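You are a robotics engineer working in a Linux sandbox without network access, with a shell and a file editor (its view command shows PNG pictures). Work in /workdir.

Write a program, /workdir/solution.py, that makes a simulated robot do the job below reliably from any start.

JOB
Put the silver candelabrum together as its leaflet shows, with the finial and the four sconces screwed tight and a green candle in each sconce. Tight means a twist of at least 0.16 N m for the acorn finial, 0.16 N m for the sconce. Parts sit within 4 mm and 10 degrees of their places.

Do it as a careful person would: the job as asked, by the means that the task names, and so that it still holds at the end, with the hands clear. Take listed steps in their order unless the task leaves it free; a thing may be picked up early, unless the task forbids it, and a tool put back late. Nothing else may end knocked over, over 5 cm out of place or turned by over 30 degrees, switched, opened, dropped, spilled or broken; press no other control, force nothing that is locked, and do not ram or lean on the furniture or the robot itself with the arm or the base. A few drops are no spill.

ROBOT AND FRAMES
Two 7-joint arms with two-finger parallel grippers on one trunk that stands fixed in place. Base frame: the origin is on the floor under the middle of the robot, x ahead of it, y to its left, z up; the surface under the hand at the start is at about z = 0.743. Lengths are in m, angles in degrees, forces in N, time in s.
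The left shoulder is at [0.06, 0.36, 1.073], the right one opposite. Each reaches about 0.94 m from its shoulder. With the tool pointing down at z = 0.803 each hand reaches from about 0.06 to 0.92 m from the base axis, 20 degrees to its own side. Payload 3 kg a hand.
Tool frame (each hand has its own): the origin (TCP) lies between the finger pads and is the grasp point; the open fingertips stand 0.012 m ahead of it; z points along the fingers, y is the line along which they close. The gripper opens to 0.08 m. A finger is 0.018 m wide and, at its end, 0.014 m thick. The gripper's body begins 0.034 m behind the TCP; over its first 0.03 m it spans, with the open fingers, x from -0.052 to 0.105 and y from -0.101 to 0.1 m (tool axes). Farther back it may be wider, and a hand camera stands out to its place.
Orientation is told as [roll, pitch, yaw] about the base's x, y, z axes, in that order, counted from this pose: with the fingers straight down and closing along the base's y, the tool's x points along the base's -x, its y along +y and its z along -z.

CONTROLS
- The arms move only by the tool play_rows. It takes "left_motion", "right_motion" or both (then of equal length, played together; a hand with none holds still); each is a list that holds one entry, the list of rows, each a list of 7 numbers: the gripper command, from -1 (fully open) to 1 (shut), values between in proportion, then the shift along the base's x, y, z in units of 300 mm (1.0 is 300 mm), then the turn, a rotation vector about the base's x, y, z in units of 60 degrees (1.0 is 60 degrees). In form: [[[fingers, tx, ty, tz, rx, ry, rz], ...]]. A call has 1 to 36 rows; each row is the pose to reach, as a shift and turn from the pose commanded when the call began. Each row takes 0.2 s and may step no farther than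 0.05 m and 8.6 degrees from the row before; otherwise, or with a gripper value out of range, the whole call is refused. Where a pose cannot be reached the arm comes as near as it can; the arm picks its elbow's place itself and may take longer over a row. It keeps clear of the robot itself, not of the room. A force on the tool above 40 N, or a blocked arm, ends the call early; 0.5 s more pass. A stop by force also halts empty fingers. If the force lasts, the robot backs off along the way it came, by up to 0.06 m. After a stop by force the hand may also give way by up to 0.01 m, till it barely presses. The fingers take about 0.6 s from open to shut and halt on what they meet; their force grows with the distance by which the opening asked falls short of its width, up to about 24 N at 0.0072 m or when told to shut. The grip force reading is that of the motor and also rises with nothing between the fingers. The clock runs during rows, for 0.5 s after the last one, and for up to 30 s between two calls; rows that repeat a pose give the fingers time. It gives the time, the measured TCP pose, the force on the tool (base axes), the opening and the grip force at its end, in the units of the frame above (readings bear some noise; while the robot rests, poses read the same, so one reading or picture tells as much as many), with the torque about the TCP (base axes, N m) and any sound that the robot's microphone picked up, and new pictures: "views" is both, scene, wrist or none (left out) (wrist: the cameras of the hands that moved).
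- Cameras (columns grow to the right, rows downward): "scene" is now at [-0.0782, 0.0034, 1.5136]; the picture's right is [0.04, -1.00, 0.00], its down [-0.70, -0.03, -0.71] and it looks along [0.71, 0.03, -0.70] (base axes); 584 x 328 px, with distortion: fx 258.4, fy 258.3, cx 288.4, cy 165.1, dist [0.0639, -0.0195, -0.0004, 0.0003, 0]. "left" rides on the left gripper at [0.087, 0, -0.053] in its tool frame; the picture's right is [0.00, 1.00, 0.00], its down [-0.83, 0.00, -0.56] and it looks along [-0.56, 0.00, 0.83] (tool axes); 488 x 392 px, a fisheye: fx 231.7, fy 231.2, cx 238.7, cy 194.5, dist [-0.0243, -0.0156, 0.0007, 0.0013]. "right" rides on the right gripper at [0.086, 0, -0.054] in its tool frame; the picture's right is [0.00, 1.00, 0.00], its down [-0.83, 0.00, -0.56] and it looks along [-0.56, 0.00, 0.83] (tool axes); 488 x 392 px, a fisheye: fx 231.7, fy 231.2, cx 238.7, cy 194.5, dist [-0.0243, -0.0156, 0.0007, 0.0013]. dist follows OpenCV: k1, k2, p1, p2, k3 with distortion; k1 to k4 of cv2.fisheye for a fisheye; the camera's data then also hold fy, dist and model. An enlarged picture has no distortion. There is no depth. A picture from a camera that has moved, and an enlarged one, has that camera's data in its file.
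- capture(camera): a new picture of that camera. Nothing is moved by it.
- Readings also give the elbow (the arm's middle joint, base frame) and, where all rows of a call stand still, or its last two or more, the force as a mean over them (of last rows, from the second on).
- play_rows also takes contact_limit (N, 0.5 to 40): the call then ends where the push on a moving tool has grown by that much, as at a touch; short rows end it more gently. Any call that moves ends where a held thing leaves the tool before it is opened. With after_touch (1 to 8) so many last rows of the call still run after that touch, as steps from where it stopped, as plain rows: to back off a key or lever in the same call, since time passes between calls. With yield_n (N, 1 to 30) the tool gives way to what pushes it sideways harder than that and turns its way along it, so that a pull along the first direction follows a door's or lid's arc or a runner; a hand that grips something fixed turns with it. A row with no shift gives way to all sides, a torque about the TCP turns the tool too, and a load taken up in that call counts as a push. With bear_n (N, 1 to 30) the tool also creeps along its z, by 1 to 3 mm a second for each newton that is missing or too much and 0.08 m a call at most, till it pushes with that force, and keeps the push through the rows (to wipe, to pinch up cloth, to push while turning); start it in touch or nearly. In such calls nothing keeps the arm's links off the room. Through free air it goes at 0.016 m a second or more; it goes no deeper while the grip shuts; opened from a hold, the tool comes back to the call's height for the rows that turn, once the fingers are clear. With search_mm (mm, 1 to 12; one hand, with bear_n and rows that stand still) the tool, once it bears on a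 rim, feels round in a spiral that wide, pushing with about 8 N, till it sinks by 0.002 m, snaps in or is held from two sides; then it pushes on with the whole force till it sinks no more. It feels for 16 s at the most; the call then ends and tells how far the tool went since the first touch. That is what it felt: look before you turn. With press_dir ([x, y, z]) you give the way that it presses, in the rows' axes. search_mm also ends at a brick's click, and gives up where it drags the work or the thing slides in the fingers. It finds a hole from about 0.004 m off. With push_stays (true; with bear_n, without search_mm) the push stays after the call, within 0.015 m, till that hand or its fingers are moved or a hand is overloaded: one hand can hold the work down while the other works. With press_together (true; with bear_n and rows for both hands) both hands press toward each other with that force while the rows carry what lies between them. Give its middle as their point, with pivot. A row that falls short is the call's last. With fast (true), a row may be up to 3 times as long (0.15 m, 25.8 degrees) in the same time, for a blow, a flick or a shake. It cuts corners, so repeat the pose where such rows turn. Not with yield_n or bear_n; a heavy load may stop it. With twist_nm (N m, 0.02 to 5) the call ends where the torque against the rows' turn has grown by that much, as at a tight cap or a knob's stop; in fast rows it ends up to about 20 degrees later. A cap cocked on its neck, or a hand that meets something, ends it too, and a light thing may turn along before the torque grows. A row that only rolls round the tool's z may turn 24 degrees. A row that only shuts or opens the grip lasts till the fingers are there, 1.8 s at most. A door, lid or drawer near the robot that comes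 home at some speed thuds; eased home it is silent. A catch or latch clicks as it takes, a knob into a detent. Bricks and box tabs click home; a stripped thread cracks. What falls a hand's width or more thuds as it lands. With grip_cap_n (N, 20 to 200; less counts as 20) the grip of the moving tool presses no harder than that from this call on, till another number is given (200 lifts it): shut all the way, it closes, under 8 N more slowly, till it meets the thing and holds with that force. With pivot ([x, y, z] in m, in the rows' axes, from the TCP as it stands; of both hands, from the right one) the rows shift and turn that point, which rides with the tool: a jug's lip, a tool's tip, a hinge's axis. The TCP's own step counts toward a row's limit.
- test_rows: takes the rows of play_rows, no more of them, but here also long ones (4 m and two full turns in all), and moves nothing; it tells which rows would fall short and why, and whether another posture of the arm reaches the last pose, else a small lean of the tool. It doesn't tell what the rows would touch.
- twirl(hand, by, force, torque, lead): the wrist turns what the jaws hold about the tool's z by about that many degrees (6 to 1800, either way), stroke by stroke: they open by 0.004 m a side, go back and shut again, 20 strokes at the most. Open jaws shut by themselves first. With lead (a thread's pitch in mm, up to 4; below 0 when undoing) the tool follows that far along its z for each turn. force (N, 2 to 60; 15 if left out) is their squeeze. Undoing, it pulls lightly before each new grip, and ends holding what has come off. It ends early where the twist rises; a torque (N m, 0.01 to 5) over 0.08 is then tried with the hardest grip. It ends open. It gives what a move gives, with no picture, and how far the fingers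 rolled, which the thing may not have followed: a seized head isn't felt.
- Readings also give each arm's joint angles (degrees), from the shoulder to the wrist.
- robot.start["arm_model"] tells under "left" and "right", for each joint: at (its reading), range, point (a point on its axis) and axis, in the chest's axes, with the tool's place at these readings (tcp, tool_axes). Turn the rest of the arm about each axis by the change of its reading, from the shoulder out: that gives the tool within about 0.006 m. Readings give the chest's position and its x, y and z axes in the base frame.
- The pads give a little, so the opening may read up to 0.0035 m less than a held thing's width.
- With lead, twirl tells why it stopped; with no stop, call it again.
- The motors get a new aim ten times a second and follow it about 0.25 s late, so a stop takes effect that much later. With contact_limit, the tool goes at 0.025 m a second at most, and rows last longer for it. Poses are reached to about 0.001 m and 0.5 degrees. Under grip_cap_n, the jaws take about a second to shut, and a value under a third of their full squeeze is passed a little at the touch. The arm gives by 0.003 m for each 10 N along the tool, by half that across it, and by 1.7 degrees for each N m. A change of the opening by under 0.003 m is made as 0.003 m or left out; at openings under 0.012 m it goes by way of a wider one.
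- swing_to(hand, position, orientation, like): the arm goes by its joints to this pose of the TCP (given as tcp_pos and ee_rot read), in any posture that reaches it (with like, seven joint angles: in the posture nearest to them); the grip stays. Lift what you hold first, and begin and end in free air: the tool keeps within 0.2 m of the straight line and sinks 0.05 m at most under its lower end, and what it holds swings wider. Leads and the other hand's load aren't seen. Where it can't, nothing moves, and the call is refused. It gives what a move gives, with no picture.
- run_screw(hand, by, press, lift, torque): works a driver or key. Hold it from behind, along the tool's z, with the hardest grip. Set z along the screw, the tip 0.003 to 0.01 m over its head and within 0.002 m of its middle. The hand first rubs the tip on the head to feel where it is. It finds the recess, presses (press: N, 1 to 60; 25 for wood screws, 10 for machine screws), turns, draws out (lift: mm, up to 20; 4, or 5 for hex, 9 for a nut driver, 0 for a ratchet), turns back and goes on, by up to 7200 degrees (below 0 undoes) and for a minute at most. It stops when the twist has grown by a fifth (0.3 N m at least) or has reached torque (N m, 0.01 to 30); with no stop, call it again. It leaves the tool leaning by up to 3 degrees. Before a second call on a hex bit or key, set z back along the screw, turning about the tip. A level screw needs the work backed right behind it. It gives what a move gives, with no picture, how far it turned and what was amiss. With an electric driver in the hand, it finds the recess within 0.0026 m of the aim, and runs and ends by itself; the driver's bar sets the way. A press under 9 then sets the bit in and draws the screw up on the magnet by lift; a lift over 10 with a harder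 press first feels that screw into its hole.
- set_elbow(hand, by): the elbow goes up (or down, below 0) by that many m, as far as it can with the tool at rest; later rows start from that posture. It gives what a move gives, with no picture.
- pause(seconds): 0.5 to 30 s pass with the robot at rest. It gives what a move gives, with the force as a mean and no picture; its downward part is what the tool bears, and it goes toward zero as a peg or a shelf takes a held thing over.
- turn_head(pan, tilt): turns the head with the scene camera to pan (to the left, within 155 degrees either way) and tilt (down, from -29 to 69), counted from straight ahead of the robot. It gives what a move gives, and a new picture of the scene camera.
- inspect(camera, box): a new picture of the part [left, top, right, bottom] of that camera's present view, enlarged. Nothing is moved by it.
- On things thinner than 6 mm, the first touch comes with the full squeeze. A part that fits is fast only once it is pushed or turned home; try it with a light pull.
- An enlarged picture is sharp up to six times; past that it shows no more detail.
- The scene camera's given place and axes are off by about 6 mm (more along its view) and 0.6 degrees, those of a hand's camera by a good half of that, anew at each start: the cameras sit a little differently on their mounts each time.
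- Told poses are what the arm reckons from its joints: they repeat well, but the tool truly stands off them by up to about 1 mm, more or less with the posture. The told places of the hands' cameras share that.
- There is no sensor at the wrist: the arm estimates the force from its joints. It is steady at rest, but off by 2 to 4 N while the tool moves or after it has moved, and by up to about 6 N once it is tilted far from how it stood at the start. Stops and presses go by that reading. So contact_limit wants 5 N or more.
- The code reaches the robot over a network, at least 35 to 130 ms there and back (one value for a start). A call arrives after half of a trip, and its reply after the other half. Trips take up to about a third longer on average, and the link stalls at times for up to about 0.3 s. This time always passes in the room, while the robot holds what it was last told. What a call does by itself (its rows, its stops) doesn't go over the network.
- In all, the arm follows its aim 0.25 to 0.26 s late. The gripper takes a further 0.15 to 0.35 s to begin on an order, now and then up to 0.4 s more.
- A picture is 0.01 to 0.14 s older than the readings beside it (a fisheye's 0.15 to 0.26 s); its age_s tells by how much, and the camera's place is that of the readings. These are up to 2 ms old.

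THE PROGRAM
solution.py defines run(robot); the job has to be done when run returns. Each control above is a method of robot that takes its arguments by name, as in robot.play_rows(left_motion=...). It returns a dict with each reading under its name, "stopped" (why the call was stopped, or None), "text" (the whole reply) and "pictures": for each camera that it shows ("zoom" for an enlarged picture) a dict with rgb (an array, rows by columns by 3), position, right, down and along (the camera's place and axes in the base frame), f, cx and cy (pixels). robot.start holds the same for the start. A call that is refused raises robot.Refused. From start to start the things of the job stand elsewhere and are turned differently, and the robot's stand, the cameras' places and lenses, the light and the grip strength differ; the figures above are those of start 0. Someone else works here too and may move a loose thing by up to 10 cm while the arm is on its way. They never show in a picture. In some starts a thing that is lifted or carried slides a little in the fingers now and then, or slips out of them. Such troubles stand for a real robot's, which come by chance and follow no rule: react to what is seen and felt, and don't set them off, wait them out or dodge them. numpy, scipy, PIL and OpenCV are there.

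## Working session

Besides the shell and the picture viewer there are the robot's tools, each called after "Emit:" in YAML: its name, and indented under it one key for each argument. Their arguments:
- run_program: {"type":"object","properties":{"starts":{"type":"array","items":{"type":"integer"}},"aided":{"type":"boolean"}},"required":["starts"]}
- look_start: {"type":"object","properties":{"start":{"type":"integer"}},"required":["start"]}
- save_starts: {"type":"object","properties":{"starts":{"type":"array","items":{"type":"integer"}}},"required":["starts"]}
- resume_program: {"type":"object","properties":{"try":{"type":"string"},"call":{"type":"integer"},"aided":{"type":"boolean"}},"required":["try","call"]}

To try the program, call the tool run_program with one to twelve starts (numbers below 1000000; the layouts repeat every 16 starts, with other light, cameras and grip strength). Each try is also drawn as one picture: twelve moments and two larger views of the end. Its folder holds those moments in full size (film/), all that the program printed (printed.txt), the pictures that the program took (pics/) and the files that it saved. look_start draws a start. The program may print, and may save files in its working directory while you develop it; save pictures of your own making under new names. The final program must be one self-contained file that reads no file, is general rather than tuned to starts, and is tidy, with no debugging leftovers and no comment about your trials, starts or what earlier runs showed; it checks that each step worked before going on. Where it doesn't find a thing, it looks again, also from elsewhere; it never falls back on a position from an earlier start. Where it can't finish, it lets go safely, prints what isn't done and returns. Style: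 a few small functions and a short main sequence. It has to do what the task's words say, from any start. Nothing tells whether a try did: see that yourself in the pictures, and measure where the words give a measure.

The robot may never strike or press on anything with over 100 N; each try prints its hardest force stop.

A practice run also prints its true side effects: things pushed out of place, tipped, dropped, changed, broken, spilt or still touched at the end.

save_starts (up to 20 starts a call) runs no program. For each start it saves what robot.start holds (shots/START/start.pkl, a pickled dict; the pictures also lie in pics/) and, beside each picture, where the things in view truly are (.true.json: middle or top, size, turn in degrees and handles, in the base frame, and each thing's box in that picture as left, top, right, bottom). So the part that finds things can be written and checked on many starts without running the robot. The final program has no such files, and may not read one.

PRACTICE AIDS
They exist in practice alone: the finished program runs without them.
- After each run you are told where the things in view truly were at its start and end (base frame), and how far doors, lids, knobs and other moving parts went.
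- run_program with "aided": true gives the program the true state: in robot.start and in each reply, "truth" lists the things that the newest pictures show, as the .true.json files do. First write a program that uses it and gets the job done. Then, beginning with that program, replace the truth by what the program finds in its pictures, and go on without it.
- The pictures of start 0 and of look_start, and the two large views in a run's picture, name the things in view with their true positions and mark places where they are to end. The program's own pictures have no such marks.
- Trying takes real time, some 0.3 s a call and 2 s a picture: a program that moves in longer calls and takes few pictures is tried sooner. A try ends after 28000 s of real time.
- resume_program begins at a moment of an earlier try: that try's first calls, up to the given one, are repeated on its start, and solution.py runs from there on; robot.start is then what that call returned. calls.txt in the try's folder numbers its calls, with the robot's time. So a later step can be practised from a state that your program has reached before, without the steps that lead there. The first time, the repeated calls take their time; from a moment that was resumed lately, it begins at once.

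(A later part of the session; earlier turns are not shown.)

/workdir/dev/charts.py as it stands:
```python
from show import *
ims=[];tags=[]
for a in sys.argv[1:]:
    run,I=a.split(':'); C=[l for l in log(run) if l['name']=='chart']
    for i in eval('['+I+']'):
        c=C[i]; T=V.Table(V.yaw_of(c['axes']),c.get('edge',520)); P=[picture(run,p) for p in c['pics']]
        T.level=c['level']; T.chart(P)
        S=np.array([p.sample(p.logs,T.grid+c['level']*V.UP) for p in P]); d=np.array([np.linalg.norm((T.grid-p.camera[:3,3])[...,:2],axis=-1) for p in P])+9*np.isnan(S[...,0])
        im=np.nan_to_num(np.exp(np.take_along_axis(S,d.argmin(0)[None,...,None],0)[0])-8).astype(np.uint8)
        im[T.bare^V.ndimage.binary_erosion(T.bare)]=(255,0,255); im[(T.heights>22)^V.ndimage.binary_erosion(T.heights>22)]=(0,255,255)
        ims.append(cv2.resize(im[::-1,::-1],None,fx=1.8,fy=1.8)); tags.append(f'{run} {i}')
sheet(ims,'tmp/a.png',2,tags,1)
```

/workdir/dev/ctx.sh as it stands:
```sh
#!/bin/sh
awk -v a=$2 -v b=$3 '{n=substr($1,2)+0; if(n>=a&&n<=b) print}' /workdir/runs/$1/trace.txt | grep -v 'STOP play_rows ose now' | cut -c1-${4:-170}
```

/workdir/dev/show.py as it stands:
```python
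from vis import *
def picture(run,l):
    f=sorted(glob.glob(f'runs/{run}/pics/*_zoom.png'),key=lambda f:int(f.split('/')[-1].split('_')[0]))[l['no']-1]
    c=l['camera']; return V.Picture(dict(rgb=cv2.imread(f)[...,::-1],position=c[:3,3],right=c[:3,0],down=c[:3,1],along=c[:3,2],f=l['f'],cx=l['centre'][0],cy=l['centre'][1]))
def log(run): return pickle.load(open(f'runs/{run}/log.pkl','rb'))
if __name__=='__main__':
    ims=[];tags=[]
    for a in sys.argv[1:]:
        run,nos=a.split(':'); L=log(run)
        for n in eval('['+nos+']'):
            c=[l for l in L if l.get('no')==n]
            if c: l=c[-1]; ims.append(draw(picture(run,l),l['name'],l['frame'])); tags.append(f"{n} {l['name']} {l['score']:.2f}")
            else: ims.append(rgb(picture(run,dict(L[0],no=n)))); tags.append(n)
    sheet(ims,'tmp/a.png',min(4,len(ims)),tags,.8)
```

Emit:
run_program:
  starts: [373,389,390,326,341,300,301,302,303,305]
  aided: true

```text
start 373: the program ran to its end; ended at 1054 s after 419 calls; force stops 0; side effects: none; picture: runs/042_start373/film.png
truly, at the start (base frame, m): candelabrum foot middle [0.478, 0.627, 0.803], turned -48.0 degrees; baluster stem middle [0.297, 0.584, 0.767], turned -39.0 degrees; four-armed branch middle [0.345, 0.767, 0.754], turned -35.0 degrees; drip pan middle [0.512, 0.392, 0.737], turned -55.0 degrees; green candle middle [0.583, 0.327, 0.787], turned -38.0 degrees; drip pan middle [0.408, 0.505, 0.737], turned -9.0 degrees; green candle middle [0.62, 0.374, 0.787], turned -38.0 degrees; drip pan middle [0.521, 0.501, 0.737], turned -43.0 degrees; green candle middle [0.657, 0.421, 0.787], turned -38.0 degrees; drip pan middle [0.61, 0.567, 0.737], turned -76.0 degrees; green candle middle [0.694, 0.469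, 0.787], turned -38.0 degrees; acorn finial middle [0.3, 0.658, 0.751], turned -40.0 degrees; sconce middle [0.411, 0.399, 0.751], turned -9.0 degrees; sconce middle [0.575, 0.438, 0.751], turned -49.0 degrees; sconce middle [0.647, 0.505, 0.751], turned -39.0 degrees; sconce middle [0.719, 0.556, 0.751], turned -42.0 degrees
truly, at the end (base frame, m): candelabrum foot middle [0.532, 0.694, 0.803], turned -56.0 degrees; baluster stem middle [0.531, 0.694, 0.797], turned -31.0 degrees; four-armed branch middle [0.532, 0.695, 0.854], turned -57.0 degrees; drip pan middle [0.512, 0.392, 0.737], turned -55.0 degrees; green candle middle [0.583, 0.327, 0.787], turned -38.0 degrees; drip pan middle [0.408, 0.505, 0.737], turned -9.0 degrees; green candle middle [0.62, 0.374, 0.787], turned -38.0 degrees; drip pan middle [0.521, 0.501, 0.737], turned -43.0 degrees; green candle middle [0.657, 0.421, 0.787], turned -38.0 degrees; drip pan middle [0.728, 0.329, 0.737], turned -98.0 degrees; green candle middle [0.694, 0.469, 0.787], turned -38.0 degrees; acorn finial middle [0.532, 0.694, 0.881], turned -75.0 degrees; sconce middle [0.411, 0.399, 0.751], turned -9.0 degrees; sconce middle [0.575, 0.438, 0.751], turned -49.0 degrees; sconce middle [0.647, 0.505, 0.751], turned -39.0 degrees; sconce middle [0.719, 0.556, 0.751], turned -42.0 degrees
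Setback: the foot is not seen where it is expected
Setback: the finial is not in its seat
Setback: no finial is found
Setback: no finial is found
Setback: no finial is found
Setback: no finial is found
Setback: no finial is found
Setback: there is no way to grip the finial
Setback: no finial is found
Setback: no finial is found
Setback: there is no way to grip the finial
Setback: no finial is found
Setback: no finial is found
Not fitted: finial, pan, pan, pan, pan, sconce, sconce, sconce, sconce, candle, candle, candle, candle

start 389: the program ran to its end; ended at 1523 s after 839 calls; force stops 1, the hardest at 59 N; side effects: none; picture: runs/042_start389/film.png
truly, at the start (base frame, m): candelabrum foot middle [0.478, 0.627, 0.8], turned -48.0 degrees; baluster stem middle [0.297, 0.584, 0.765], turned -39.0 degrees; four-armed branch middle [0.345, 0.767, 0.752], turned -35.0 degrees; drip pan middle [0.512, 0.392, 0.735], turned -55.0 degrees; green candle middle [0.583, 0.327, 0.785], turned -38.0 degrees; drip pan middle [0.408, 0.505, 0.735], turned -9.0 degrees; green candle middle [0.62, 0.374, 0.785], turned -38.0 degrees; drip pan middle [0.521, 0.501, 0.735], turned -43.0 degrees; green candle middle [0.657, 0.421, 0.785], turned -38.0 degrees; drip pan middle [0.61, 0.567, 0.735], turned -76.0 degrees; green candle middle [0.694, 0.469, 0.785], turned -38.0 degrees; acorn finial middle [0.3, 0.658, 0.749], turned -40.0 degrees; sconce middle [0.411, 0.399, 0.749], turned -9.0 degrees; sconce middle [0.575, 0.438, 0.749], turned -49.0 degrees; sconce middle [0.647, 0.505, 0.749], turned -39.0 degrees; sconce middle [0.719, 0.556, 0.749], turned -42.0 degrees
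truly, at the end (base frame, m): candelabrum foot middle [0.513, 0.677, 0.8], turned -66.0 degrees; baluster stem middle [0.512, 0.677, 0.795], turned -43.0 degrees; four-armed branch middle [0.513, 0.677, 0.852], turned -66.0 degrees; drip pan middle [0.482, 0.598, 0.871], turned -38.0 degrees; green candle middle [0.434, 0.708, 0.934], turned 1.0 degrees; drip pan middle [0.543, 0.755, 0.871], turned -21.0 degrees; green candle middle [0.482, 0.598, 0.934], turned -28.0 degrees; drip pan middle [0.591, 0.646, 0.871], turned 4.0 degrees; green candle middle [0.592, 0.647, 0.934], turned -28.0 degrees; drip pan middle [0.434, 0.708, 0.871], turned 131.0 degrees; green candle middle [0.543, 0.757, 0.934], turned -21.0 degrees; acorn finial middle [0.513, 0.677, 0.879], turned -85.0 degrees; sconce middle [0.543, 0.756, 0.887], turned 7.0 degrees; sconce middle [0.482, 0.598, 0.887], turned 176.0 degrees; sconce middle [0.434, 0.708, 0.887], turned 75.0 degrees; sconce middle [0.592, 0.647, 0.887], turned -63.0 degrees
Setback: the foot has slipped
Setback: the finial is not in its seat
The candelabrum is complete.

start 390: the program ran to its end; ended at 1550 s after 750 calls; force stops 0; side effects: none; picture: runs/042_start390/film.png
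truly, at the start (base frame, m): candelabrum foot middle [0.541, -0.497, 0.804], turned -123.0 degrees; baluster stem middle [0.633, -0.36, 0.769], turned -143.0 degrees; four-armed branch middle [0.751, -0.432, 0.756], turned -125.0 degrees; drip pan middle [0.385, -0.525, 0.739], turned -111.0 degrees; green candle middle [0.295, -0.618, 0.789], turned -141.0 degrees; drip pan middle [0.434, -0.578, 0.739], turned -137.0 degrees; green candle middle [0.332, -0.665, 0.789], turned -141.0 degrees; drip pan middle [0.485, -0.628, 0.739], turned -129.0 degrees; green candle middle [0.37, -0.712, 0.789], turned -141.0 degrees; drip pan middle [0.594, -0.64, 0.739], turned -122.0 degrees; green candle middle [0.407, -0.758, 0.789], turned -141.0 degrees; acorn finial middle [0.65, -0.265, 0.753], turned -129.0 degrees; sconce middle [0.331, -0.475, 0.753], turned -120.0 degrees; sconce middle [0.365, -0.603, 0.753], turned -130.0 degrees; sconce middle [0.454, -0.69, 0.753], turned -140.0 degrees; sconce middle [0.515, -0.787, 0.753], turned -127.0 degrees
truly, at the end (base frame, m): candelabrum foot middle [0.079, -0.849, 0.804], turned -175.0 degrees; baluster stem middle [0.079, -0.848, 0.799], turned 112.0 degrees; four-armed branch middle [0.079, -0.849, 0.856], turned -177.0 degrees; drip pan middle [0.022, -0.912, 0.874], turned -138.0 degrees; green candle middle [0.295, -0.618, 0.789], turned -141.0 degrees; drip pan middle [0.016, -0.792, 0.875], turned 144.0 degrees; green candle middle [0.332, -0.665, 0.789], turned -141.0 degrees; drip pan middle [0.136, -0.786, 0.875], turned 115.0 degrees; green candle middle [0.37, -0.712, 0.789], turned -141.0 degrees; drip pan middle [0.142, -0.905, 0.874], turned -179.0 degrees; green candle middle [0.407, -0.758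, 0.789], turned -141.0 degrees; acorn finial middle [0.079, -0.849, 0.883], turned 121.0 degrees; sconce middle [0.023, -0.912, 0.89], turned 159.0 degrees; sconce middle [0.016, -0.793, 0.891], turned -109.0 degrees; sconce middle [0.143, -0.905, 0.89], turned -97.0 degrees; sconce middle [0.507, -0.848, 0.748], turned 132.0 degrees
Setback: the sconce has slipped
Setback: there is no way to grip the sconce
Setback: there is no way to grip the sconce
Setback: the hand met something over the sconce
Setback: no sconce is found
Setback: the sconce is not seen where it is expected
Setback: there is no way to grip the sconce
Setback: there is no way to grip the sconce
Setback: there is no way to grip the sconce
Setback: there is no way to grip the sconce
Setback: there is no way to grip the sconce
Setback: there is no way to grip the sconce
Setback: there is no way to grip the sconce
Not fitted: sconce, candle, candle, candle, candle

start 326: the program ran to its end; ended at 1473 s after 767 calls; force stops 0; side effects: none; picture: runs/042_start326/film.png
truly, at the start (base frame, m): candelabrum foot middle [0.541, -0.497, 0.801], turned -123.0 degrees; baluster stem middle [0.633, -0.36, 0.765], turned -143.0 degrees; four-armed branch middle [0.751, -0.432, 0.753], turned -125.0 degrees; drip pan middle [0.385, -0.525, 0.735], turned -111.0 degrees; green candle middle [0.295, -0.618, 0.785], turned -141.0 degrees; drip pan middle [0.434, -0.578, 0.735], turned -137.0 degrees; green candle middle [0.332, -0.665, 0.785], turned -141.0 degrees; drip pan middle [0.485, -0.628, 0.735], turned -129.0 degrees; green candle middle [0.37, -0.712, 0.785], turned -141.0 degrees; drip pan middle [0.594, -0.64, 0.735], turned -122.0 degrees; green candle middle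 [0.407, -0.759, 0.785], turned -141.0 degrees; acorn finial middle [0.649, -0.265, 0.749], turned -129.0 degrees; sconce middle [0.331, -0.475, 0.749], turned -120.0 degrees; sconce middle [0.365, -0.603, 0.749], turned -130.0 degrees; sconce middle [0.454, -0.69, 0.749], turned -140.0 degrees; sconce middle [0.514, -0.787, 0.749], turned -127.0 degrees
truly, at the end (base frame, m): candelabrum foot middle [0.068, -0.863, 0.801], turned -179.0 degrees; baluster stem middle [0.068, -0.863, 0.795], turned 60.0 degrees; four-armed branch middle [0.068, -0.864, 0.852], turned -179.0 degrees; drip pan middle [0.008, -0.924, 0.871], turned -112.0 degrees; green candle middle [0.128, -0.803, 0.934], turned -179.0 degrees; drip pan middle [0.008, -0.805, 0.871], turned 150.0 degrees; drip pan middle [0.126, -0.804, 0.871], turned 113.0 degrees; drip pan middle [0.128, -0.923, 0.871], turned 177.0 degrees; green candle middle [0.129, -0.923, 0.934], turned -171.0 degrees; acorn finial middle [0.068, -0.863, 0.879], turned 114.0 degrees; sconce middle [0.127, -0.803, 0.887], turned 124.0 degrees; sconce middle [0.008, -0.924, 0.887], turned -120.0 degrees; sconce middle [0.128, -0.923, 0.887], turned 179.0 degrees; candle block middle [0.351, -0.688, 0.743], turned -142.0 degrees
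Setback: the sconce has slipped
The candelabrum is complete.

start 341: the program ran to its end; ended at 1479 s after 794 calls; force stops 0; side effects: none; picture: runs/042_start341/film.png
truly, at the start (base frame, m): candelabrum foot middle [0.478, 0.627, 0.802], turned -48.0 degrees; baluster stem middle [0.297, 0.584, 0.767], turned -39.0 degrees; four-armed branch middle [0.345, 0.767, 0.754], turned -35.0 degrees; drip pan middle [0.512, 0.392, 0.737], turned -55.0 degrees; green candle middle [0.583, 0.327, 0.787], turned -38.0 degrees; drip pan middle [0.408, 0.505, 0.737], turned -9.0 degrees; green candle middle [0.62, 0.374, 0.787], turned -38.0 degrees; drip pan middle [0.521, 0.501, 0.737], turned -43.0 degrees; green candle middle [0.657, 0.421, 0.787], turned -38.0 degrees; drip pan middle [0.61, 0.567, 0.737], turned -76.0 degrees; green candle middle [0.694, 0.469, 0.787], turned -38.0 degrees; acorn finial middle [0.3, 0.658, 0.751], turned -40.0 degrees; sconce middle [0.411, 0.399, 0.751], turned -9.0 degrees; sconce middle [0.575, 0.438, 0.751], turned -49.0 degrees; sconce middle [0.647, 0.505, 0.751], turned -39.0 degrees; sconce middle [0.719, 0.556, 0.751], turned -42.0 degrees
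truly, at the end (base frame, m): candelabrum foot middle [0.482, 0.645, 0.802], turned -71.0 degrees; baluster stem middle [0.481, 0.644, 0.797], turned -40.0 degrees; four-armed branch middle [0.481, 0.645, 0.854], turned -72.0 degrees; drip pan middle [0.406, 0.682, 0.873], turned -23.0 degrees; green candle middle [0.405, 0.683, 0.936], turned 3.0 degrees; drip pan middle [0.444, 0.569, 0.873], turned 4.0 degrees; green candle middle [0.443, 0.569, 0.936], turned -34.0 degrees; drip pan middle [0.518, 0.72, 0.873], turned -31.0 degrees; green candle middle [0.557, 0.607, 0.936], turned -34.0 degrees; drip pan middle [0.558, 0.606, 0.873], turned -64.0 degrees; green candle middle [0.519, 0.721, 0.936], turned -19.0 degrees; acorn finial middle [0.482, 0.645, 0.881], turned -84.0 degrees; sconce middle [0.519, 0.721, 0.889], turned 4.0 degrees; sconce middle [0.444, 0.569, 0.889], turned -3.0 degrees; sconce middle [0.405, 0.683, 0.889], turned -108.0 degrees; sconce middle [0.557, 0.607, 0.889], turned -60.0 degrees
Setback: the pan has slipped
The candelabrum is complete.

start 300: the program ran to its end; ended at 1458 s after 751 calls; force stops 1, the hardest at 40 N; side effects: none; picture: runs/042_start300/film.png
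truly, at the start (base frame, m): candelabrum foot middle [0.71, 0.021, 0.801], turned -86.0 degrees; baluster stem middle [0.611, 0.109, 0.766], turned -92.0 degrees; four-armed branch middle [0.835, 0.197, 0.753], turned -91.0 degrees; drip pan middle [0.59, -0.05, 0.736], turned -84.0 degrees; green candle middle [0.668, -0.223, 0.786], turned -95.0 degrees; drip pan middle [0.831, -0.015, 0.736], turned -65.0 degrees; green candle middle [0.727, -0.229, 0.786], turned -95.0 degrees; drip pan middle [0.712, -0.102, 0.736], turned -94.0 degrees; green candle middle [0.787, -0.234, 0.786], turned -95.0 degrees; drip pan middle [0.899, -0.112, 0.736], turned -95.0 degrees; green candle middle [0.847, -0.24, 0.786], turned -95.0 degrees; acorn finial middle [0.672, 0.16, 0.75], turned -57.0 degrees; sconce middle [0.567, -0.166, 0.75], turned -72.0 degrees; sconce middle [0.634, -0.154, 0.75], turned -75.0 degrees; sconce middle [0.701, -0.165, 0.75], turned -101.0 degrees; sconce middle [0.827, -0.155, 0.75], turned -114.0 degrees
truly, at the end (base frame, m): candelabrum foot middle [0.624, -0.512, 0.801], turned -140.0 degrees; baluster stem middle [0.624, -0.512, 0.796], turned -140.0 degrees; four-armed branch middle [0.624, -0.512, 0.853], turned 130.0 degrees; drip pan middle [0.708, -0.52, 0.872], turned -39.0 degrees; green candle middle [0.708, -0.519, 0.935], turned -114.0 degrees; drip pan middle [0.54, -0.505, 0.872], turned -96.0 degrees; green candle middle [0.616, -0.597, 0.935], turned -131.0 degrees; drip pan middle [0.617, -0.596, 0.872], turned -152.0 degrees; green candle middle [0.539, -0.505, 0.935], turned -115.0 degrees; drip pan middle [0.631, -0.428, 0.872], turned -107.0 degrees; green candle middle [0.631, -0.428, 0.935], turned -108.0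 degrees; acorn finial middle [0.624, -0.512, 0.88], turned -143.0 degrees; sconce middle [0.708, -0.519, 0.888], turned -124.0 degrees; sconce middle [0.616, -0.597, 0.888], turned -89.0 degrees; sconce middle [0.631, -0.427, 0.888], turned -49.0 degrees; sconce middle [0.539, -0.505, 0.888], turned -60.0 degrees
Setback: the fingers missed the finial
The candelabrum is complete.

start 301: the program ran to its end; ended at 1416 s after 725 calls; force stops 0; side effects: none; picture: runs/042_start301/film.png
truly, at the start (base frame, m): candelabrum foot middle [0.703, 0.022, 0.812], turned -79.0 degrees; baluster stem middle [0.667, 0.167, 0.776], turned -66.0 degrees; four-armed branch middle [0.805, 0.192, 0.764], turned -85.0 degrees; drip pan middle [0.572, -0.025, 0.746], turned -123.0 degrees; green candle middle [0.557, -0.262, 0.796], turned -102.0 degrees; drip pan middle [0.677, -0.101, 0.746], turned -90.0 degrees; green candle middle [0.615, -0.274, 0.796], turned -102.0 degrees; drip pan middle [0.766, -0.102, 0.746], turned -81.0 degrees; green candle middle [0.674, -0.286, 0.796], turned -102.0 degrees; drip pan middle [0.838, -0.104, 0.746], turned -103.0 degrees; green candle middle [0.733, -0.299, 0.796], turned -102.0 degrees; acorn finial middle [0.568, 0.212, 0.76], turned -107.0 degrees; sconce middle [0.58, -0.203, 0.76], turned -102.0 degrees; sconce middle [0.637, -0.199, 0.76], turned -87.0 degrees; sconce middle [0.731, -0.2, 0.76], turned -63.0 degrees; sconce middle [0.789, -0.194, 0.76], turned -82.0 degrees
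truly, at the end (base frame, m): candelabrum foot middle [0.607, -0.563, 0.812], turned -126.0 degrees; baluster stem middle [0.606, -0.562, 0.806], turned -139.0 degrees; four-armed branch middle [0.607, -0.563, 0.863], turned 144.0 degrees; drip pan middle [0.69, -0.551, 0.882], turned -174.0 degrees; green candle middle [0.593, -0.479, 0.945], turned -120.0 degrees; drip pan middle [0.621, -0.646, 0.882], turned 174.0 degrees; green candle middle [0.523, -0.576, 0.945], turned -137.0 degrees; drip pan middle [0.524, -0.576, 0.882], turned -65.0 degrees; green candle middle [0.62, -0.647, 0.945], turned -138.0 degrees; drip pan middle [0.594, -0.48, 0.882], turned 177.0 degrees; green candle middle [0.691, -0.55, 0.945], turned -122.0 degrees; acorn finial middle [0.607, -0.563, 0.89], turned 173.0 degrees; sconce middle [0.594, -0.479, 0.898], turned -145.0 degrees; sconce middle [0.523, -0.576, 0.898], turned 180.0 degrees; sconce middle [0.62, -0.647, 0.898], turned -31.0 degrees; sconce middle [0.691, -0.55, 0.898], turned -128.0 degrees
Setback: no finial is found
The candelabrum is complete.

start 302: the program ran to its end; ended at 1509 s after 744 calls; force stops 0; side effects: none; picture: runs/042_start302/film.png
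truly, at the start (base frame, m): candelabrum foot middle [0.712, 0.008, 0.817], turned -109.0 degrees; baluster stem middle [0.71, 0.119, 0.782], turned -84.0 degrees; four-armed branch middle [0.866, 0.166, 0.769], turned -93.0 degrees; drip pan middle [0.595, 0.012, 0.752], turned -84.0 degrees; green candle middle [0.568, -0.31, 0.802], turned -77.0 degrees; drip pan middle [0.832, -0.025, 0.752], turned -98.0 degrees; green candle middle [0.627, -0.297, 0.802], turned -77.0 degrees; drip pan middle [0.735, -0.118, 0.752], turned -87.0 degrees; green candle middle [0.685, -0.283, 0.802], turned -77.0 degrees; drip pan middle [0.89, -0.137, 0.752], turned -112.0 degrees; green candle middle [0.744, -0.27, 0.802], turned -77.0 degrees; acorn finial middle [0.708, 0.229, 0.766], turned -130.0 degrees; sconce middle [0.642, -0.177, 0.766], turned -80.0 degrees; sconce middle [0.733, -0.191, 0.766], turned -103.0 degrees; sconce middle [0.792, -0.177, 0.766], turned -111.0 degrees; sconce middle [0.843, -0.219, 0.766], turned -104.0 degrees
truly, at the end (base frame, m): candelabrum foot middle [0.612, -0.579, 0.817], turned -162.0 degrees; baluster stem middle [0.611, -0.579, 0.812], turned -157.0 degrees; four-armed branch middle [0.612, -0.579, 0.869], turned 108.0 degrees; drip pan middle [0.688, -0.617, 0.888], turned -143.0 degrees; green candle middle [0.65, -0.503, 0.951], turned -96.0 degrees; drip pan middle [0.537, -0.539, 0.888], turned -146.0 degrees; green candle middle [0.537, -0.54, 0.951], turned -103.0 degrees; drip pan middle [0.573, -0.654, 0.888], turned 147.0 degrees; green candle middle [0.574, -0.654, 0.951], turned -111.0 degrees; drip pan middle [0.65, -0.504, 0.888], turned 168.0 degrees; green candle middle [0.688, -0.617, 0.951], turned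 -74.0 degrees; acorn finial middle [0.612, -0.579, 0.896], turned 129.0 degrees; sconce middle [0.687, -0.617, 0.904], turned -75.0 degrees; sconce middle [0.536, -0.54, 0.904], turned -63.0 degrees; sconce middle [0.573, -0.654, 0.904], turned -161.0 degrees; sconce middle [0.65, -0.503, 0.904], turned -127.0 degrees
Setback: the branch has slipped
The candelabrum is complete.

start 303: the program ran to its end; ended at 1480 s after 729 calls; force stops 0; side effects: none; picture: runs/042_start303/film.png
truly, at the start (base frame, m): candelabrum foot middle [0.761, 0.177, 0.818], turned -102.0 degrees; baluster stem middle [0.616, 0.161, 0.782], turned -63.0 degrees; four-armed branch middle [0.783, 0.367, 0.769], turned -66.0 degrees; drip pan middle [0.632, 0.065, 0.752], turned -67.0 degrees; green candle middle [0.631, -0.145, 0.802], turned -85.0 degrees; drip pan middle [0.71, 0.051, 0.752], turned -87.0 degrees; green candle middle [0.691, -0.14, 0.802], turned -85.0 degrees; drip pan middle [0.781, 0.023, 0.752], turned -90.0 degrees; green candle middle [0.75, -0.134, 0.802], turned -85.0 degrees; drip pan middle [0.858, -0.012, 0.752], turned -89.0 degrees; green candle middle [0.81, -0.129, 0.802], turned -85.0 degrees; acorn finial middle [0.534, 0.329, 0.766], turned -79.0 degrees; sconce middle [0.653, -0.047, 0.766], turned -75.0 degrees; sconce middle [0.7, -0.057, 0.766], turned -83.0 degrees; sconce middle [0.786, -0.046, 0.766], turned -105.0 degrees; sconce middle [0.876, -0.077, 0.766], turned -59.0 degrees
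truly, at the end (base frame, m): candelabrum foot middle [0.685, -0.424, 0.818], turned -159.0 degrees; baluster stem middle [0.684, -0.424, 0.812], turned -120.0 degrees; four-armed branch middle [0.685, -0.424, 0.869], turned -68.0 degrees; drip pan middle [0.763, -0.458, 0.888], turned -91.0 degrees; green candle middle [0.719, -0.346, 0.951], turned -130.0 degrees; drip pan middle [0.652, -0.501, 0.888], turned 138.0 degrees; green candle middle [0.608, -0.39, 0.951], turned -107.0 degrees; drip pan middle [0.607, -0.39, 0.888], turned -147.0 degrees; green candle middle [0.652, -0.502, 0.951], turned -117.0 degrees; drip pan middle [0.719, -0.347, 0.888], turned 44.0 degrees; green candle middle [0.763, -0.458, 0.951], turned -163.0 degrees; acorn finial middle [0.685, -0.424, 0.896], turned -174.0 degrees; sconce middle [0.651, -0.502, 0.904], turned -62.0 degrees; sconce middle [0.607, -0.39, 0.904], turned -27.0 degrees; sconce middle [0.763, -0.458, 0.904], turned -115.0 degrees; sconce middle [0.719, -0.346, 0.904], turned -79.0 degrees
The candelabrum is complete.

start 305: the program ran to its end; ended at 1530 s after 742 calls; force stops 1, the hardest at 40 N; side effects: none; picture: runs/042_start305/film.png
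truly, at the start (base frame, m): candelabrum foot middle [0.702, 0.118, 0.812], turned -90.0 degrees; baluster stem middle [0.602, 0.221, 0.777], turned -75.0 degrees; four-armed branch middle [0.775, 0.286, 0.764], turned -91.0 degrees; drip pan middle [0.564, 0.035, 0.747], turned -100.0 degrees; green candle middle [0.655, -0.178, 0.797], turned -84.0 degrees; drip pan middle [0.68, -0.009, 0.747], turned -95.0 degrees; green candle middle [0.715, -0.172, 0.797], turned -84.0 degrees; drip pan middle [0.765, -0.005, 0.747], turned -76.0 degrees; green candle middle [0.775, -0.166, 0.797], turned -84.0 degrees; drip pan middle [0.849, 0.082, 0.747], turned -122.0 degrees; green candle middle [0.834, -0.159, 0.797], turned -84.0 degrees; acorn finial middle [0.572, 0.322, 0.761], turned -93.0 degrees; sconce middle [0.6, -0.106, 0.761], turned -77.0 degrees; sconce middle [0.697, -0.086, 0.761], turned -96.0 degrees; sconce middle [0.752, -0.081, 0.761], turned -48.0 degrees; sconce middle [0.867, -0.085, 0.761], turned -76.0 degrees
truly, at the end (base frame, m): candelabrum foot middle [0.652, -0.455, 0.812], turned -141.0 degrees; baluster stem middle [0.652, -0.455, 0.807], turned -131.0 degrees; four-armed branch middle [0.652, -0.455, 0.864], turned 128.0 degrees; drip pan middle [0.737, -0.465, 0.883], turned -151.0 degrees; green candle middle [0.568, -0.445, 0.946], turned -116.0 degrees; drip pan middle [0.643, -0.539, 0.883], turned 154.0 degrees; green candle middle [0.663, -0.371, 0.946], turned -100.0 degrees; drip pan middle [0.569, -0.445, 0.883], turned -172.0 degrees; green candle middle [0.643, -0.54, 0.946], turned -123.0 degrees; drip pan middle [0.662, -0.37, 0.883], turned 158.0 degrees; green candle middle [0.737, -0.465, 0.946], turned -94.0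 degrees; acorn finial middle [0.652, -0.455, 0.891], turned 178.0 degrees; sconce middle [0.736, -0.465, 0.899], turned -93.0 degrees; sconce middle [0.568, -0.445, 0.899], turned -59.0 degrees; sconce middle [0.642, -0.539, 0.899], turned -29.0 degrees; sconce middle [0.662, -0.371, 0.899], turned -122.0 degrees
Setback: the candle does not go on
The candelabrum is complete.
```

```bash
cd /workdir; grep -h "SEATED finial" runs/042*/trace.txt | tr '\n' ';'; echo; for s in 389 300 305; do echo == $s; grep -B4 -A5 -E "STOP.*(40 N|above|exceed|too)" runs/042_start$s/trace.txt | grep -v "changed by as much" | cut -c1-250 | head -14; done; grep -h SWING runs/042*/trace.txt
```

```text
[155 346s] SEATED finial False 0.09 0.15;[235 498s] SEATED finial True 0.28;[159 345s] SEATED finial False 0.10 0.19;[230 489s] SEATED finial True 0.27;[275 592s] SEATED finial True 0.31;[220 462s] SEATED finial True 0.26;[228 474s] SEATED finial True 0.27;[190 404s] SEATED finial True 0.39;[267 523s] SEATED finial True 0.29;[241 499s] SEATED finial False 0.20 0.18;[256 547s] SEATED finial False 0.18 0.18;[271 596s] SEATED finial False 0.19 0.22;[285 646s] SEATED finial False 0.19 0.23;[300 695s] SEATED finial False 0.19 0.19;[317 745s] SEATED finial False 0.17 0.21;[334 795s] SEATED finial False 0.18 0.23;[351 848s] SEATED finial False 0.19 0.19;[368 897s] SEATED finial False 0.20 0.20;[385 947s] SEATED finial False 0.18 0.19;[402 998s] SEATED finial False 0.19 0.21;[416 1048s] SEATED finial False 0.20 0.19;[252 502s] SEATED finial False 0.22 0.24;[267 550s] SEATED finial True 0.22 0.26;[278 566s] SEATED finial True 0.24;[185 378s] SEATED finial True 0.35;
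== 389
[27 40s] SURVEY 0.7301 [0.73] 16 fo[0.477 0.627] pa[0.408 0.505] pa[0.511 0.393] pa[0.52  0.501] pa[0.609 0.567] sc[0.41  0.399] sc[0.574 0.438] sc[0.646 0.505] sc[0.718 0.555] br[0.344 0.767] st[0.296 0.584] ca[0.692 0.469] ca[0.656 0.422] ca[0.583 
[30 77s]   #13 foot 0.66 d [0.4 1.  0. ] 0.0 err [-0.8  0.9  0.6] tilt 0
[30 77s] PICK left foot [0.477 0.628 0.843] y-3 t0
[36 88s] SPOT [0.489 0.652 0.73 ]
[37 89s]   STOP play_rows stopped in row 4 (left hand): the force on the tool passed its limit at 59 N (the readings are from after the stop); the commanded pose is now the measured one [1.1, 0.6, -1.5] [0.1, 0.5, -1.4]
[37 89s] MISHAP the foot has slipped
[40 92s]   SHORT left [0.49  0.652 0.867] [-0.2 -0.2  4.2] [-0.1 -0.2  0. ] [-47.9, 14.6, 13.3, 133.6, -6.2, 32.5, -4.9]
[42 95s]   SHORT left [0.49  0.652 0.843] [-0.2 -0.2 28.2] [-0.1 -0.2  0. ] [-47.8, 14.6, 13.2, 133.6, -6.1, 32.5, -4.9]
[47 106s]   SHORT left [0.834 0.053 1.1  ] [-62.8  25.5  -0.2] [-0.1  0.3  0.1] [12.4, 52.9, 24.7, 35.8, -19.2, 94.0, 73.0]
[55 115s] SURVEY 0.7301 [0.73] 16 fo[0.488 0.651] pa[0.408 0.505] pa[0.511 0.393] pa[0.52  0.501] pa[0.609 0.567] sc[0.41  0.399] sc[0.574 0.439] sc[0.646 0.505] sc[0.718 0.555] br[0.344 0.767] st[0.296 0.584] ca[0.693 0.469] ca[0.654 0.422] ca[0.582
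[57 144s]   #18 foot 0.67 d [0.7 0.7 0. ] 0.0 err [-0.6  0.4  0.6] tilt 0
[57 144s] PICK left foot [0.488 0.651 0.843] y-4 t0
--
[81 185s] SPOT [0.204 0.672 0.73 ]
== 300
[51 116s]   #14 foot 0.58 d [ 0.2 -0.1  0. ] 0.0 err [-0.3 -0.2  0.2] tilt 0
[56 126s]   #15 stem 0.82 d [ 0.8 -0.5  0. ] 0.0 err [-0.4 -0.3 -0.3] tilt 0
[56 126s] PICK right stem [0.611 0.109 0.775] y-3 t0
[66 147s]   #16 rod 0.66 d [ 0.1 -0.2  0. ] 4.2 err [-0.2 -0.4  0.2] tilt 0
[73 169s] INSERT stem [-23.8   8.1   9.7] [-2.4, -1.4, 3.4] w 36.0
[80 179s]   #17 stem 0.73 d [ 0.2 -0.6  0.2] 0.0 err [ 0.   0.  -0.2] tilt 0
[80 179s] SEATED stem True 0.73
[86 192s]   #18 branch 0.74 d [ 4.8 -0.5 -6.3] 0.5 err [ 2.8 -0.7 -6.6] tilt 0
[86 192s] PICK left branch [0.833 0.197 0.759] y11 t0
--
[503 1005s]   #53 sconce 0.81 d [ 1.5 -1.   0. ] 0.0 err [-0.7 -0.  -0.3] tilt 0
[503 1005s] PICK right sconce [ 0.826 -0.155  0.759] y-97 t0
[512 1024s]   #54 pan 0.65 d [1.1 1.3 0. ] 0.0 err [ 0.1 -0.5 -0.3] tilt 0
[516 1033s] INSERT sconce [-0.6  0.4  0.2] [-1.6, -2.4, 0.9] w 29.3
== 305
[51 114s]   #14 foot 0.46 d [-0.3  0.3  0. ] 0.0 err [ 0.6 -0.3  1.3] tilt 0
[55 123s]   #15 stem 0.78 d [-1.8  0.1  0. ] 0.0 err [ 0.4 -1.3  0.8] tilt 0
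[55 123s] PICK right stem [0.602 0.22  0.787] y-2 t0
[65 145s]   #16 rod 0.55 d [ 0.  -0.2  0. ] 0.3 err [ 0.6 -0.5  1.3] tilt 0
[69 154s]   SHORT right [ 0.652 -0.455  0.859] [-0.  -0.1 54.9] [-0.   0.1 -0.3] [-1.1, 20.4, -8.4, 116.1, 4.4, 43.7, -1.6]
[71 165s]   SEARCH ['the right tool went since the first touch: [-0.0019, -0.0001, -0.0649]']
[72 166s]   STOP play_rows stopped in row 2 (right hand): the force on the tool passed its limit at 40 N (the readings are from after the stop); the commanded pose is now the measured one [1.6, 0.0, -2.0] [-2.0, 0.4, 1.8]
[72 166s]   SHORT right [ 0.65  -0.456  0.848] [ 0.9 -0.2  0.1] [ -0.5 -38.    0.1] [-2.1, 26.4, -7.0, 119.2, 6.7, 31.5, -3.0]
[73 168s]   SHORT right [ 0.65  -0.456  0.817] [ 0.8 -0.1 31.7] [ -0.4 -36.1   0.1] [-2.0, 26.9, -7.2, 117.7, 6.3, 34.4, -2.6]
[74 170s] INSERT stem [-0.2 -0.4 31.7] [-3.8, 1.9, 7.5] w 36.0
[81 180s]   #17 stem 0.72 d [2.2 0.5 0.5] 0.0 err [-0.4 -0.2  1.4] tilt 0
[81 180s] SEATED stem True 0.72
[87 193s]   #18 branch 0.77 d [ 1.8  2.2 -5.2] 0.1 err [ 3.8  0.8 -4.4] tilt 0
--
[35 89s] SWING right [-115.4, -28.1, 99.2, 134.1, 38.4, 48.0, -28.2] [-16.0, 4.3, 0.1, 136.4, 0.1, 39.1, -1.2]
```

```bash
cd /workdir; dev/ctx.sh 042_start390 520 750 200 | grep -v "SEATED\|sconce 0.0\|sconce 0.1" | head -60
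```

```text
[526 1019s] TIGHT sconce 11 [ 0.9 -0.4  0.5] -0.03/29.9 -0.13/29.9 -0.06/29.5 -0.06/30.2 0.01/29.2 -0.03/29.2 0.02/29.2 0.06/29.2 0.11/29.2 0.23/28.8 0.34/28.8
[530 1024s]   #53 sconce 0.71 d [-0.7  0.2 -1.3] 0.0 err [-0.3  0.4 -1.8] tilt 0
[530 1024s] MISHAP there is no way to grip the sconce
[542 1038s] SURVEY 0.7334 [0.734] 16 ca[ 0.406 -0.758] ca[ 0.369 -0.711] ca[ 0.295 -0.618] ca[ 0.333 -0.665] Lsc[ 0.186 -0.931]
[542 1038s] ODD sconce [0.507, -0.848] z 15 tilt 89 missed #57
[542 1038s] PHANTOM Lsconce [ 0.187 -0.912]
[549 1069s] MISHAP there is no way to grip the sconce
[562 1083s] SURVEY 0.7334 [0.734] 16 ca[ 0.407 -0.759] ca[ 0.37  -0.712] ca[ 0.295 -0.618] ca[ 0.333 -0.665] Lsc[ 0.525 -0.843]
[562 1083s] ODD sconce [0.507, -0.848] z 15 tilt 89 lying #63
[570 1118s]   #66 lying sconce 0.49 d [-2.1  6.3  0. ] 1.6 err [ 2.2 -1.6  0.1] tilt 89
[575 1125s]   #67 lying sconce 0.47 d [ 0.  -0.3  0. ] 0.1 err [ 2.2 -2.   0.1] tilt 89
[575 1125s] PICK right sconce [ 0.503 -0.856  0.748] y47 t0
[580 1133s]   #68 lying sconce 0.49 d [0. 0. 0.] 0.1 err [ 2.2 -1.9  0.1] tilt 89
[580 1133s] PICK right sconce [ 0.503 -0.856  0.748] y-36 t0
[584 1143s]   STOP play_rows stopped in row 30 (right hand): the force on the tool changed by as much as was asked; the commanded pose now lies on the row's line, as far along as the tool got [2.0, -0
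[584 1143s]   SHORT right [ 0.503 -0.856  0.754] [-0.7 -0.5 11.3] [ 0.3 -0.3  0.3] [-38.6, 46.5, -10.4, 97.9, 12.0, 36.6, 28.9]
[584 1143s] MISHAP the hand met something over the sconce
[596 1159s] SURVEY 0.7334 [0.734] 15 ca[ 0.406 -0.758] ca[ 0.369 -0.712] ca[ 0.295 -0.618] ca[ 0.333 -0.665]
[596 1159s] ODD sconce [0.507, -0.848] z 15 tilt 89 missed #72
[600 1190s] MISHAP no sconce is found
[611 1202s] SURVEY 0.7334 [0.734] 16 ca[ 0.407 -0.759] ca[ 0.369 -0.711] ca[ 0.295 -0.618] ca[ 0.332 -0.665] Lsc[ 0.222 -0.901]
[611 1202s] ODD sconce [0.507, -0.848] z 15 tilt 89 missed #78
[611 1202s] PHANTOM Lsconce [ 0.21  -0.886]
[619 1235s]   #81 lying sconce 0.31 d [-0.9 -5.4  0. ] 28.0 err [  60.8    5.7 -141.9] tilt 0
[624 1242s]   #82 lying sconce 0.37 d [1.4 0.2 0. ] 8.3 err [  70.8   20.3 -141.9] tilt 0
[624 1242s] MISHAP the sconce is not seen where it is expected
[638 1259s] SURVEY 0.7334 [0.734] 16 ca[ 0.406 -0.759] ca[ 0.369 -0.712] ca[ 0.295 -0.618] ca[ 0.332 -0.665] Lsc[ 0.183 -0.932]
[638 1259s] ODD sconce [0.507, -0.848] z 15 tilt 89 missed #86
[638 1259s] PHANTOM Lsconce [ 0.18  -0.913]
[643 1287s] MISHAP there is no way to grip the sconce
[654 1299s] SURVEY 0.7334 [0.734] 16 ca[ 0.407 -0.759] ca[ 0.37  -0.711] ca[ 0.295 -0.618] ca[ 0.333 -0.665] Lsc[ 0.186 -0.932]
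[654 1299s] ODD sconce [0.507, -0.848] z 15 tilt 89 missed #92
[654 1299s] PHANTOM Lsconce [ 0.187 -0.913]
[659 1327s] MISHAP there is no way to grip the sconce
[673 1342s] SURVEY 0.7334 [0.734] 16 ca[ 0.407 -0.759] ca[ 0.37  -0.712] ca[ 0.296 -0.618] ca[ 0.333 -0.665] Lsc[ 0.181 -0.933]
[673 1342s] ODD sconce [0.507, -0.848] z 15 tilt 89 missed #98
[673 1342s] PHANTOM Lsconce [ 0.172 -0.916]
[678 1374s] MISHAP there is no way to grip the sconce
[692 1389s] SURVEY 0.7334 [0.734] 16 ca[ 0.407 -0.759] ca[ 0.37  -0.712] ca[ 0.295 -0.618] ca[ 0.333 -0.665] Lsc[ 0.182 -0.933]
[692 1389s] ODD sconce [0.507, -0.848] z 15 tilt 89 missed #104
[692 1389s] PHANTOM Lsconce [ 0.175 -0.915]
[697 1417s] MISHAP there is no way to grip the sconce
[708 1430s] SURVEY 0.7334 [0.734] 16 ca[ 0.407 -0.758] ca[ 0.37  -0.712] ca[ 0.295 -0.618] ca[ 0.333 -0.665] Lsc[ 0.186 -0.931]
[708 1430s] ODD sconce [0.507, -0.848] z 15 tilt 89 missed #110
[708 1430s] PHANTOM Lsconce [ 0.186 -0.912]
[712 1457s] MISHAP there is no way to grip the sconce
[725 1472s] SURVEY 0.7334 [0.734] 16 ca[ 0.407 -0.759] ca[ 0.369 -0.712] ca[ 0.295 -0.618] ca[ 0.333 -0.665] Lsc[ 0.182 -0.933]
[725 1472s] ODD sconce [0.507, -0.848] z 15 tilt 89 missed #116
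[725 1472s] PHANTOM Lsconce [ 0.175 -0.916]
[732 1502s] MISHAP there is no way to grip the sconce
[743 1515s] SURVEY 0.7334 [0.734] 16 ca[ 0.407 -0.759] ca[ 0.369 -0.712] ca[ 0.333 -0.665] ca[ 0.295 -0.618] Lsc[ 0.182 -0.932]
[743 1515s] ODD sconce [0.507, -0.848] z 15 tilt 89 missed #122
[743 1515s] PHANTOM Lsconce [ 0.176 -0.914]
[747 1545s] MISHAP there is no way to grip the sconce
```

```bash
cd /workdir; python3 dev/charts.py 042_start390:0,2; cp tmp/a.png tmp/b.png; python3 dev/show.py 042_start390:66,68,81; dev/ctx.sh 042_start390 335 365 200
```

```text
[364 727s] TIGHT sconce 11 [ 0.6 -0.1 -0.3] -0.03/30.2 -0.03/29.5 0.00/30.2 0.02/29.5 -0.02/30.2 0.02/30.2 0.01/30.2 0.11/30.2 0.27/30.2 0.27/30.2 0.10/29.5
```

View /workdir/tmp/b.png

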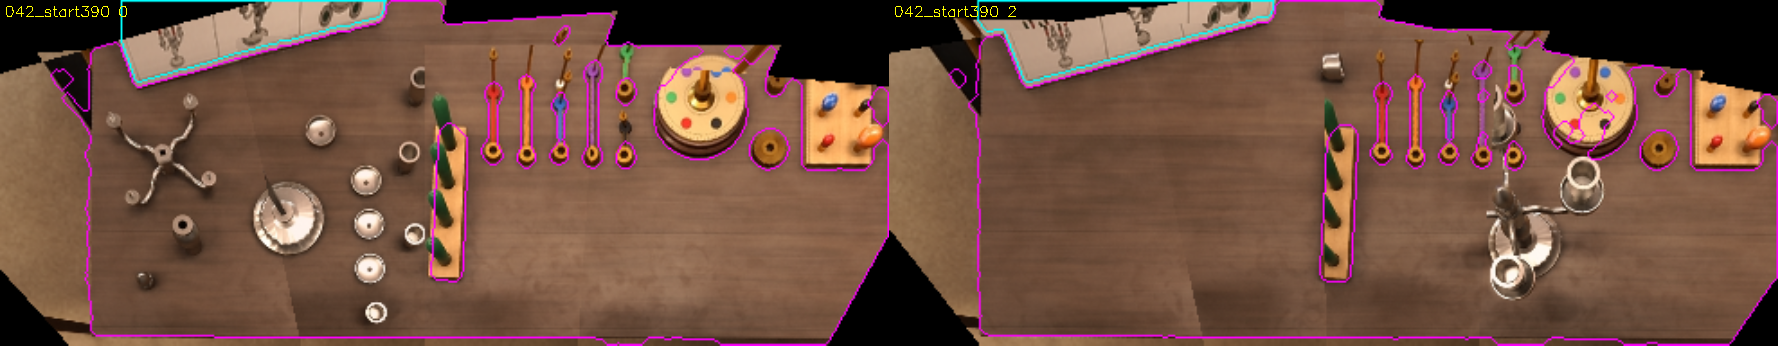

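View /workdir/tmp/a.png

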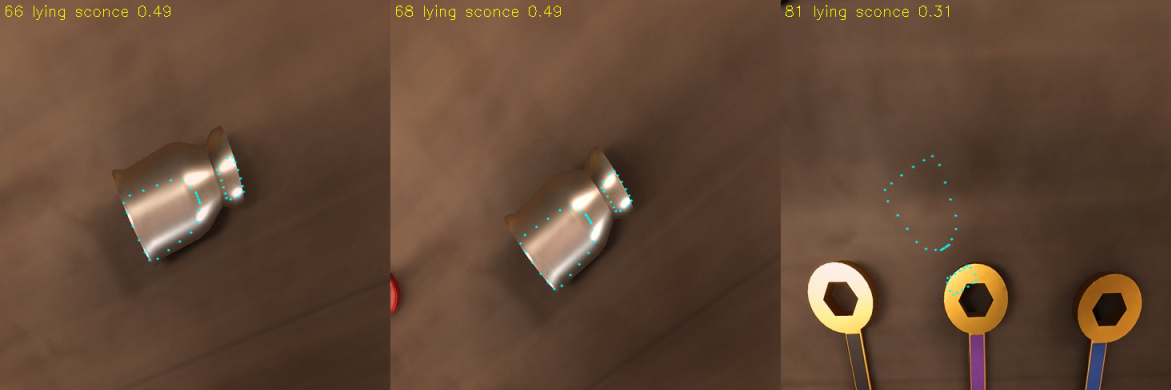

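```bash
cd /workdir; cat dev/t14.py; ls dev; for r in runs/03[3-9]* runs/04*; do echo -n "$(grep -c 'ODD.*tilt [89][0-9] lying' $r/trace.txt)/$(grep -c 'ODD.*tilt [89][0-9] missed' $r/trace.txt)/$(grep -c 'PHANTOM L' $r/trace.txt) "; done; du -sh runs
```

```text
from show import *
from numpy.linalg import norm
src=open('src/a_vision.py').read(); i=src.index('def refine'); j=src.index('def fit')
exec(src[i:j].replace('def refine(pictures, kind, guess, across, up, turn)','def refine2(pictures, kind, guess, across, up, turn, lean)').replace('up, 0, 0, turn','up, lean, lean, turn').replace('(1 + spread[5] / 20)','(1 + spread[3:].sum() / 20)'),V.__dict__)
tilt=lambda f:np.degrees(np.arccos(min(1,f[2,2])))
for a in ['033_start8:36','033_start3:25','033_start3:30','033_start118:18','033_start118:23','033_start8:35','033_start8:29']:
    run,n=a.split(':'); l=[l for l in log(run) if l.get('no')==int(n)][-1]; p=picture(run,l); k=l['name']
    t=[t for t in l['truth'] if t['name'].endswith(k)][0]; print(a,k,round(l['score'],2),t['tilt'],end=' | ')
    for up,lean in((10,0),(10,15)):
        f,s=V.refine2([p],k,V.raised(l['guess'],8),14,up,20*(k=='branch'),lean); c=V.carry(f,V.UP[None]*{'foot':.0705,'branch':.022}[k])[0]
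        print(round(s,2),((c-t['centre'])*1e3).round(),round(tilt(f)),end=' | ')
    print()
for a in ['033_start8:4:branch','033_start8:5:branch','033_start8:6:branch','033_start118:5:foot','033_start118:6:foot','033_start118:7:foot']:
    run,i,k=a.split(':'); L=log(run); c=[l for l in L if l['name']=='chart'][int(i)]
    P=[picture(run,p) for p in c['pics']]; T=V.Table(V.yaw_of(c['axes']),c.get('edge',520)); T.level=c['level']; T.chart(P)
    print(a,end=' ')
    for dz in(0,.01):
        T.level=c['level']+dz
        for f,s in T.search(P,k,2): 
            g,u=V.refine2(P,k,f,10,10,45*(k=='branch'),15); print(f[:2,3].round(3),round(s,2),'>',round(u,2),round(tilt(g)),end=' | ')
    print()
charts.py
charts2.py
ctx.sh
e1.py
e10.py
e11.py
e12.py
e2.py
e3.py
e4.py
e5.py
e6.py
e7.py
e8.py
e9.py
ed.py
edge.py
fake.py
flips.py
hooks.py
hooks0.py
kin.py
lay.py
lib0.py
lib1.py
lint.py
meas.py
meas2.py
meas3.py
pans.py
seat.py
sheet.py
shorts.py
show.py
slips.py
sum.py
sum2.py
t1.py
t10.py
t11.py
t12.py
t13.py
t14.py
t15.py
t16.py
t2.py
t3.py
t4.py
t5.py
t6.py
t7.py
t8.py
t9.py
tr.py
vis.py
wax.py
0/0/0 9/2/2 0/0/0 0/7/6 0/11/5 11/0/2 3/0/0 57/5/3 12/18/16 2/0/1 5/0/0 51/0/0 52/0/16 2/13/4 23/26/3 18/5/3 14/18/9 16/0/0 9/3/1 0/0/0 1/3/5 0/0/0 1/0/0 2/2/2 0/0/1 1/0/0 0/0/0 2/5/6 0/0/1 1/0/0 0/0/0 0/0/0 0/0/0 0/0/0 0/0/0 0/0/0 0/0/0 1/0/0 0/0/0 0/0/2 0/0/0 1/11/10 4.6G	runs
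```

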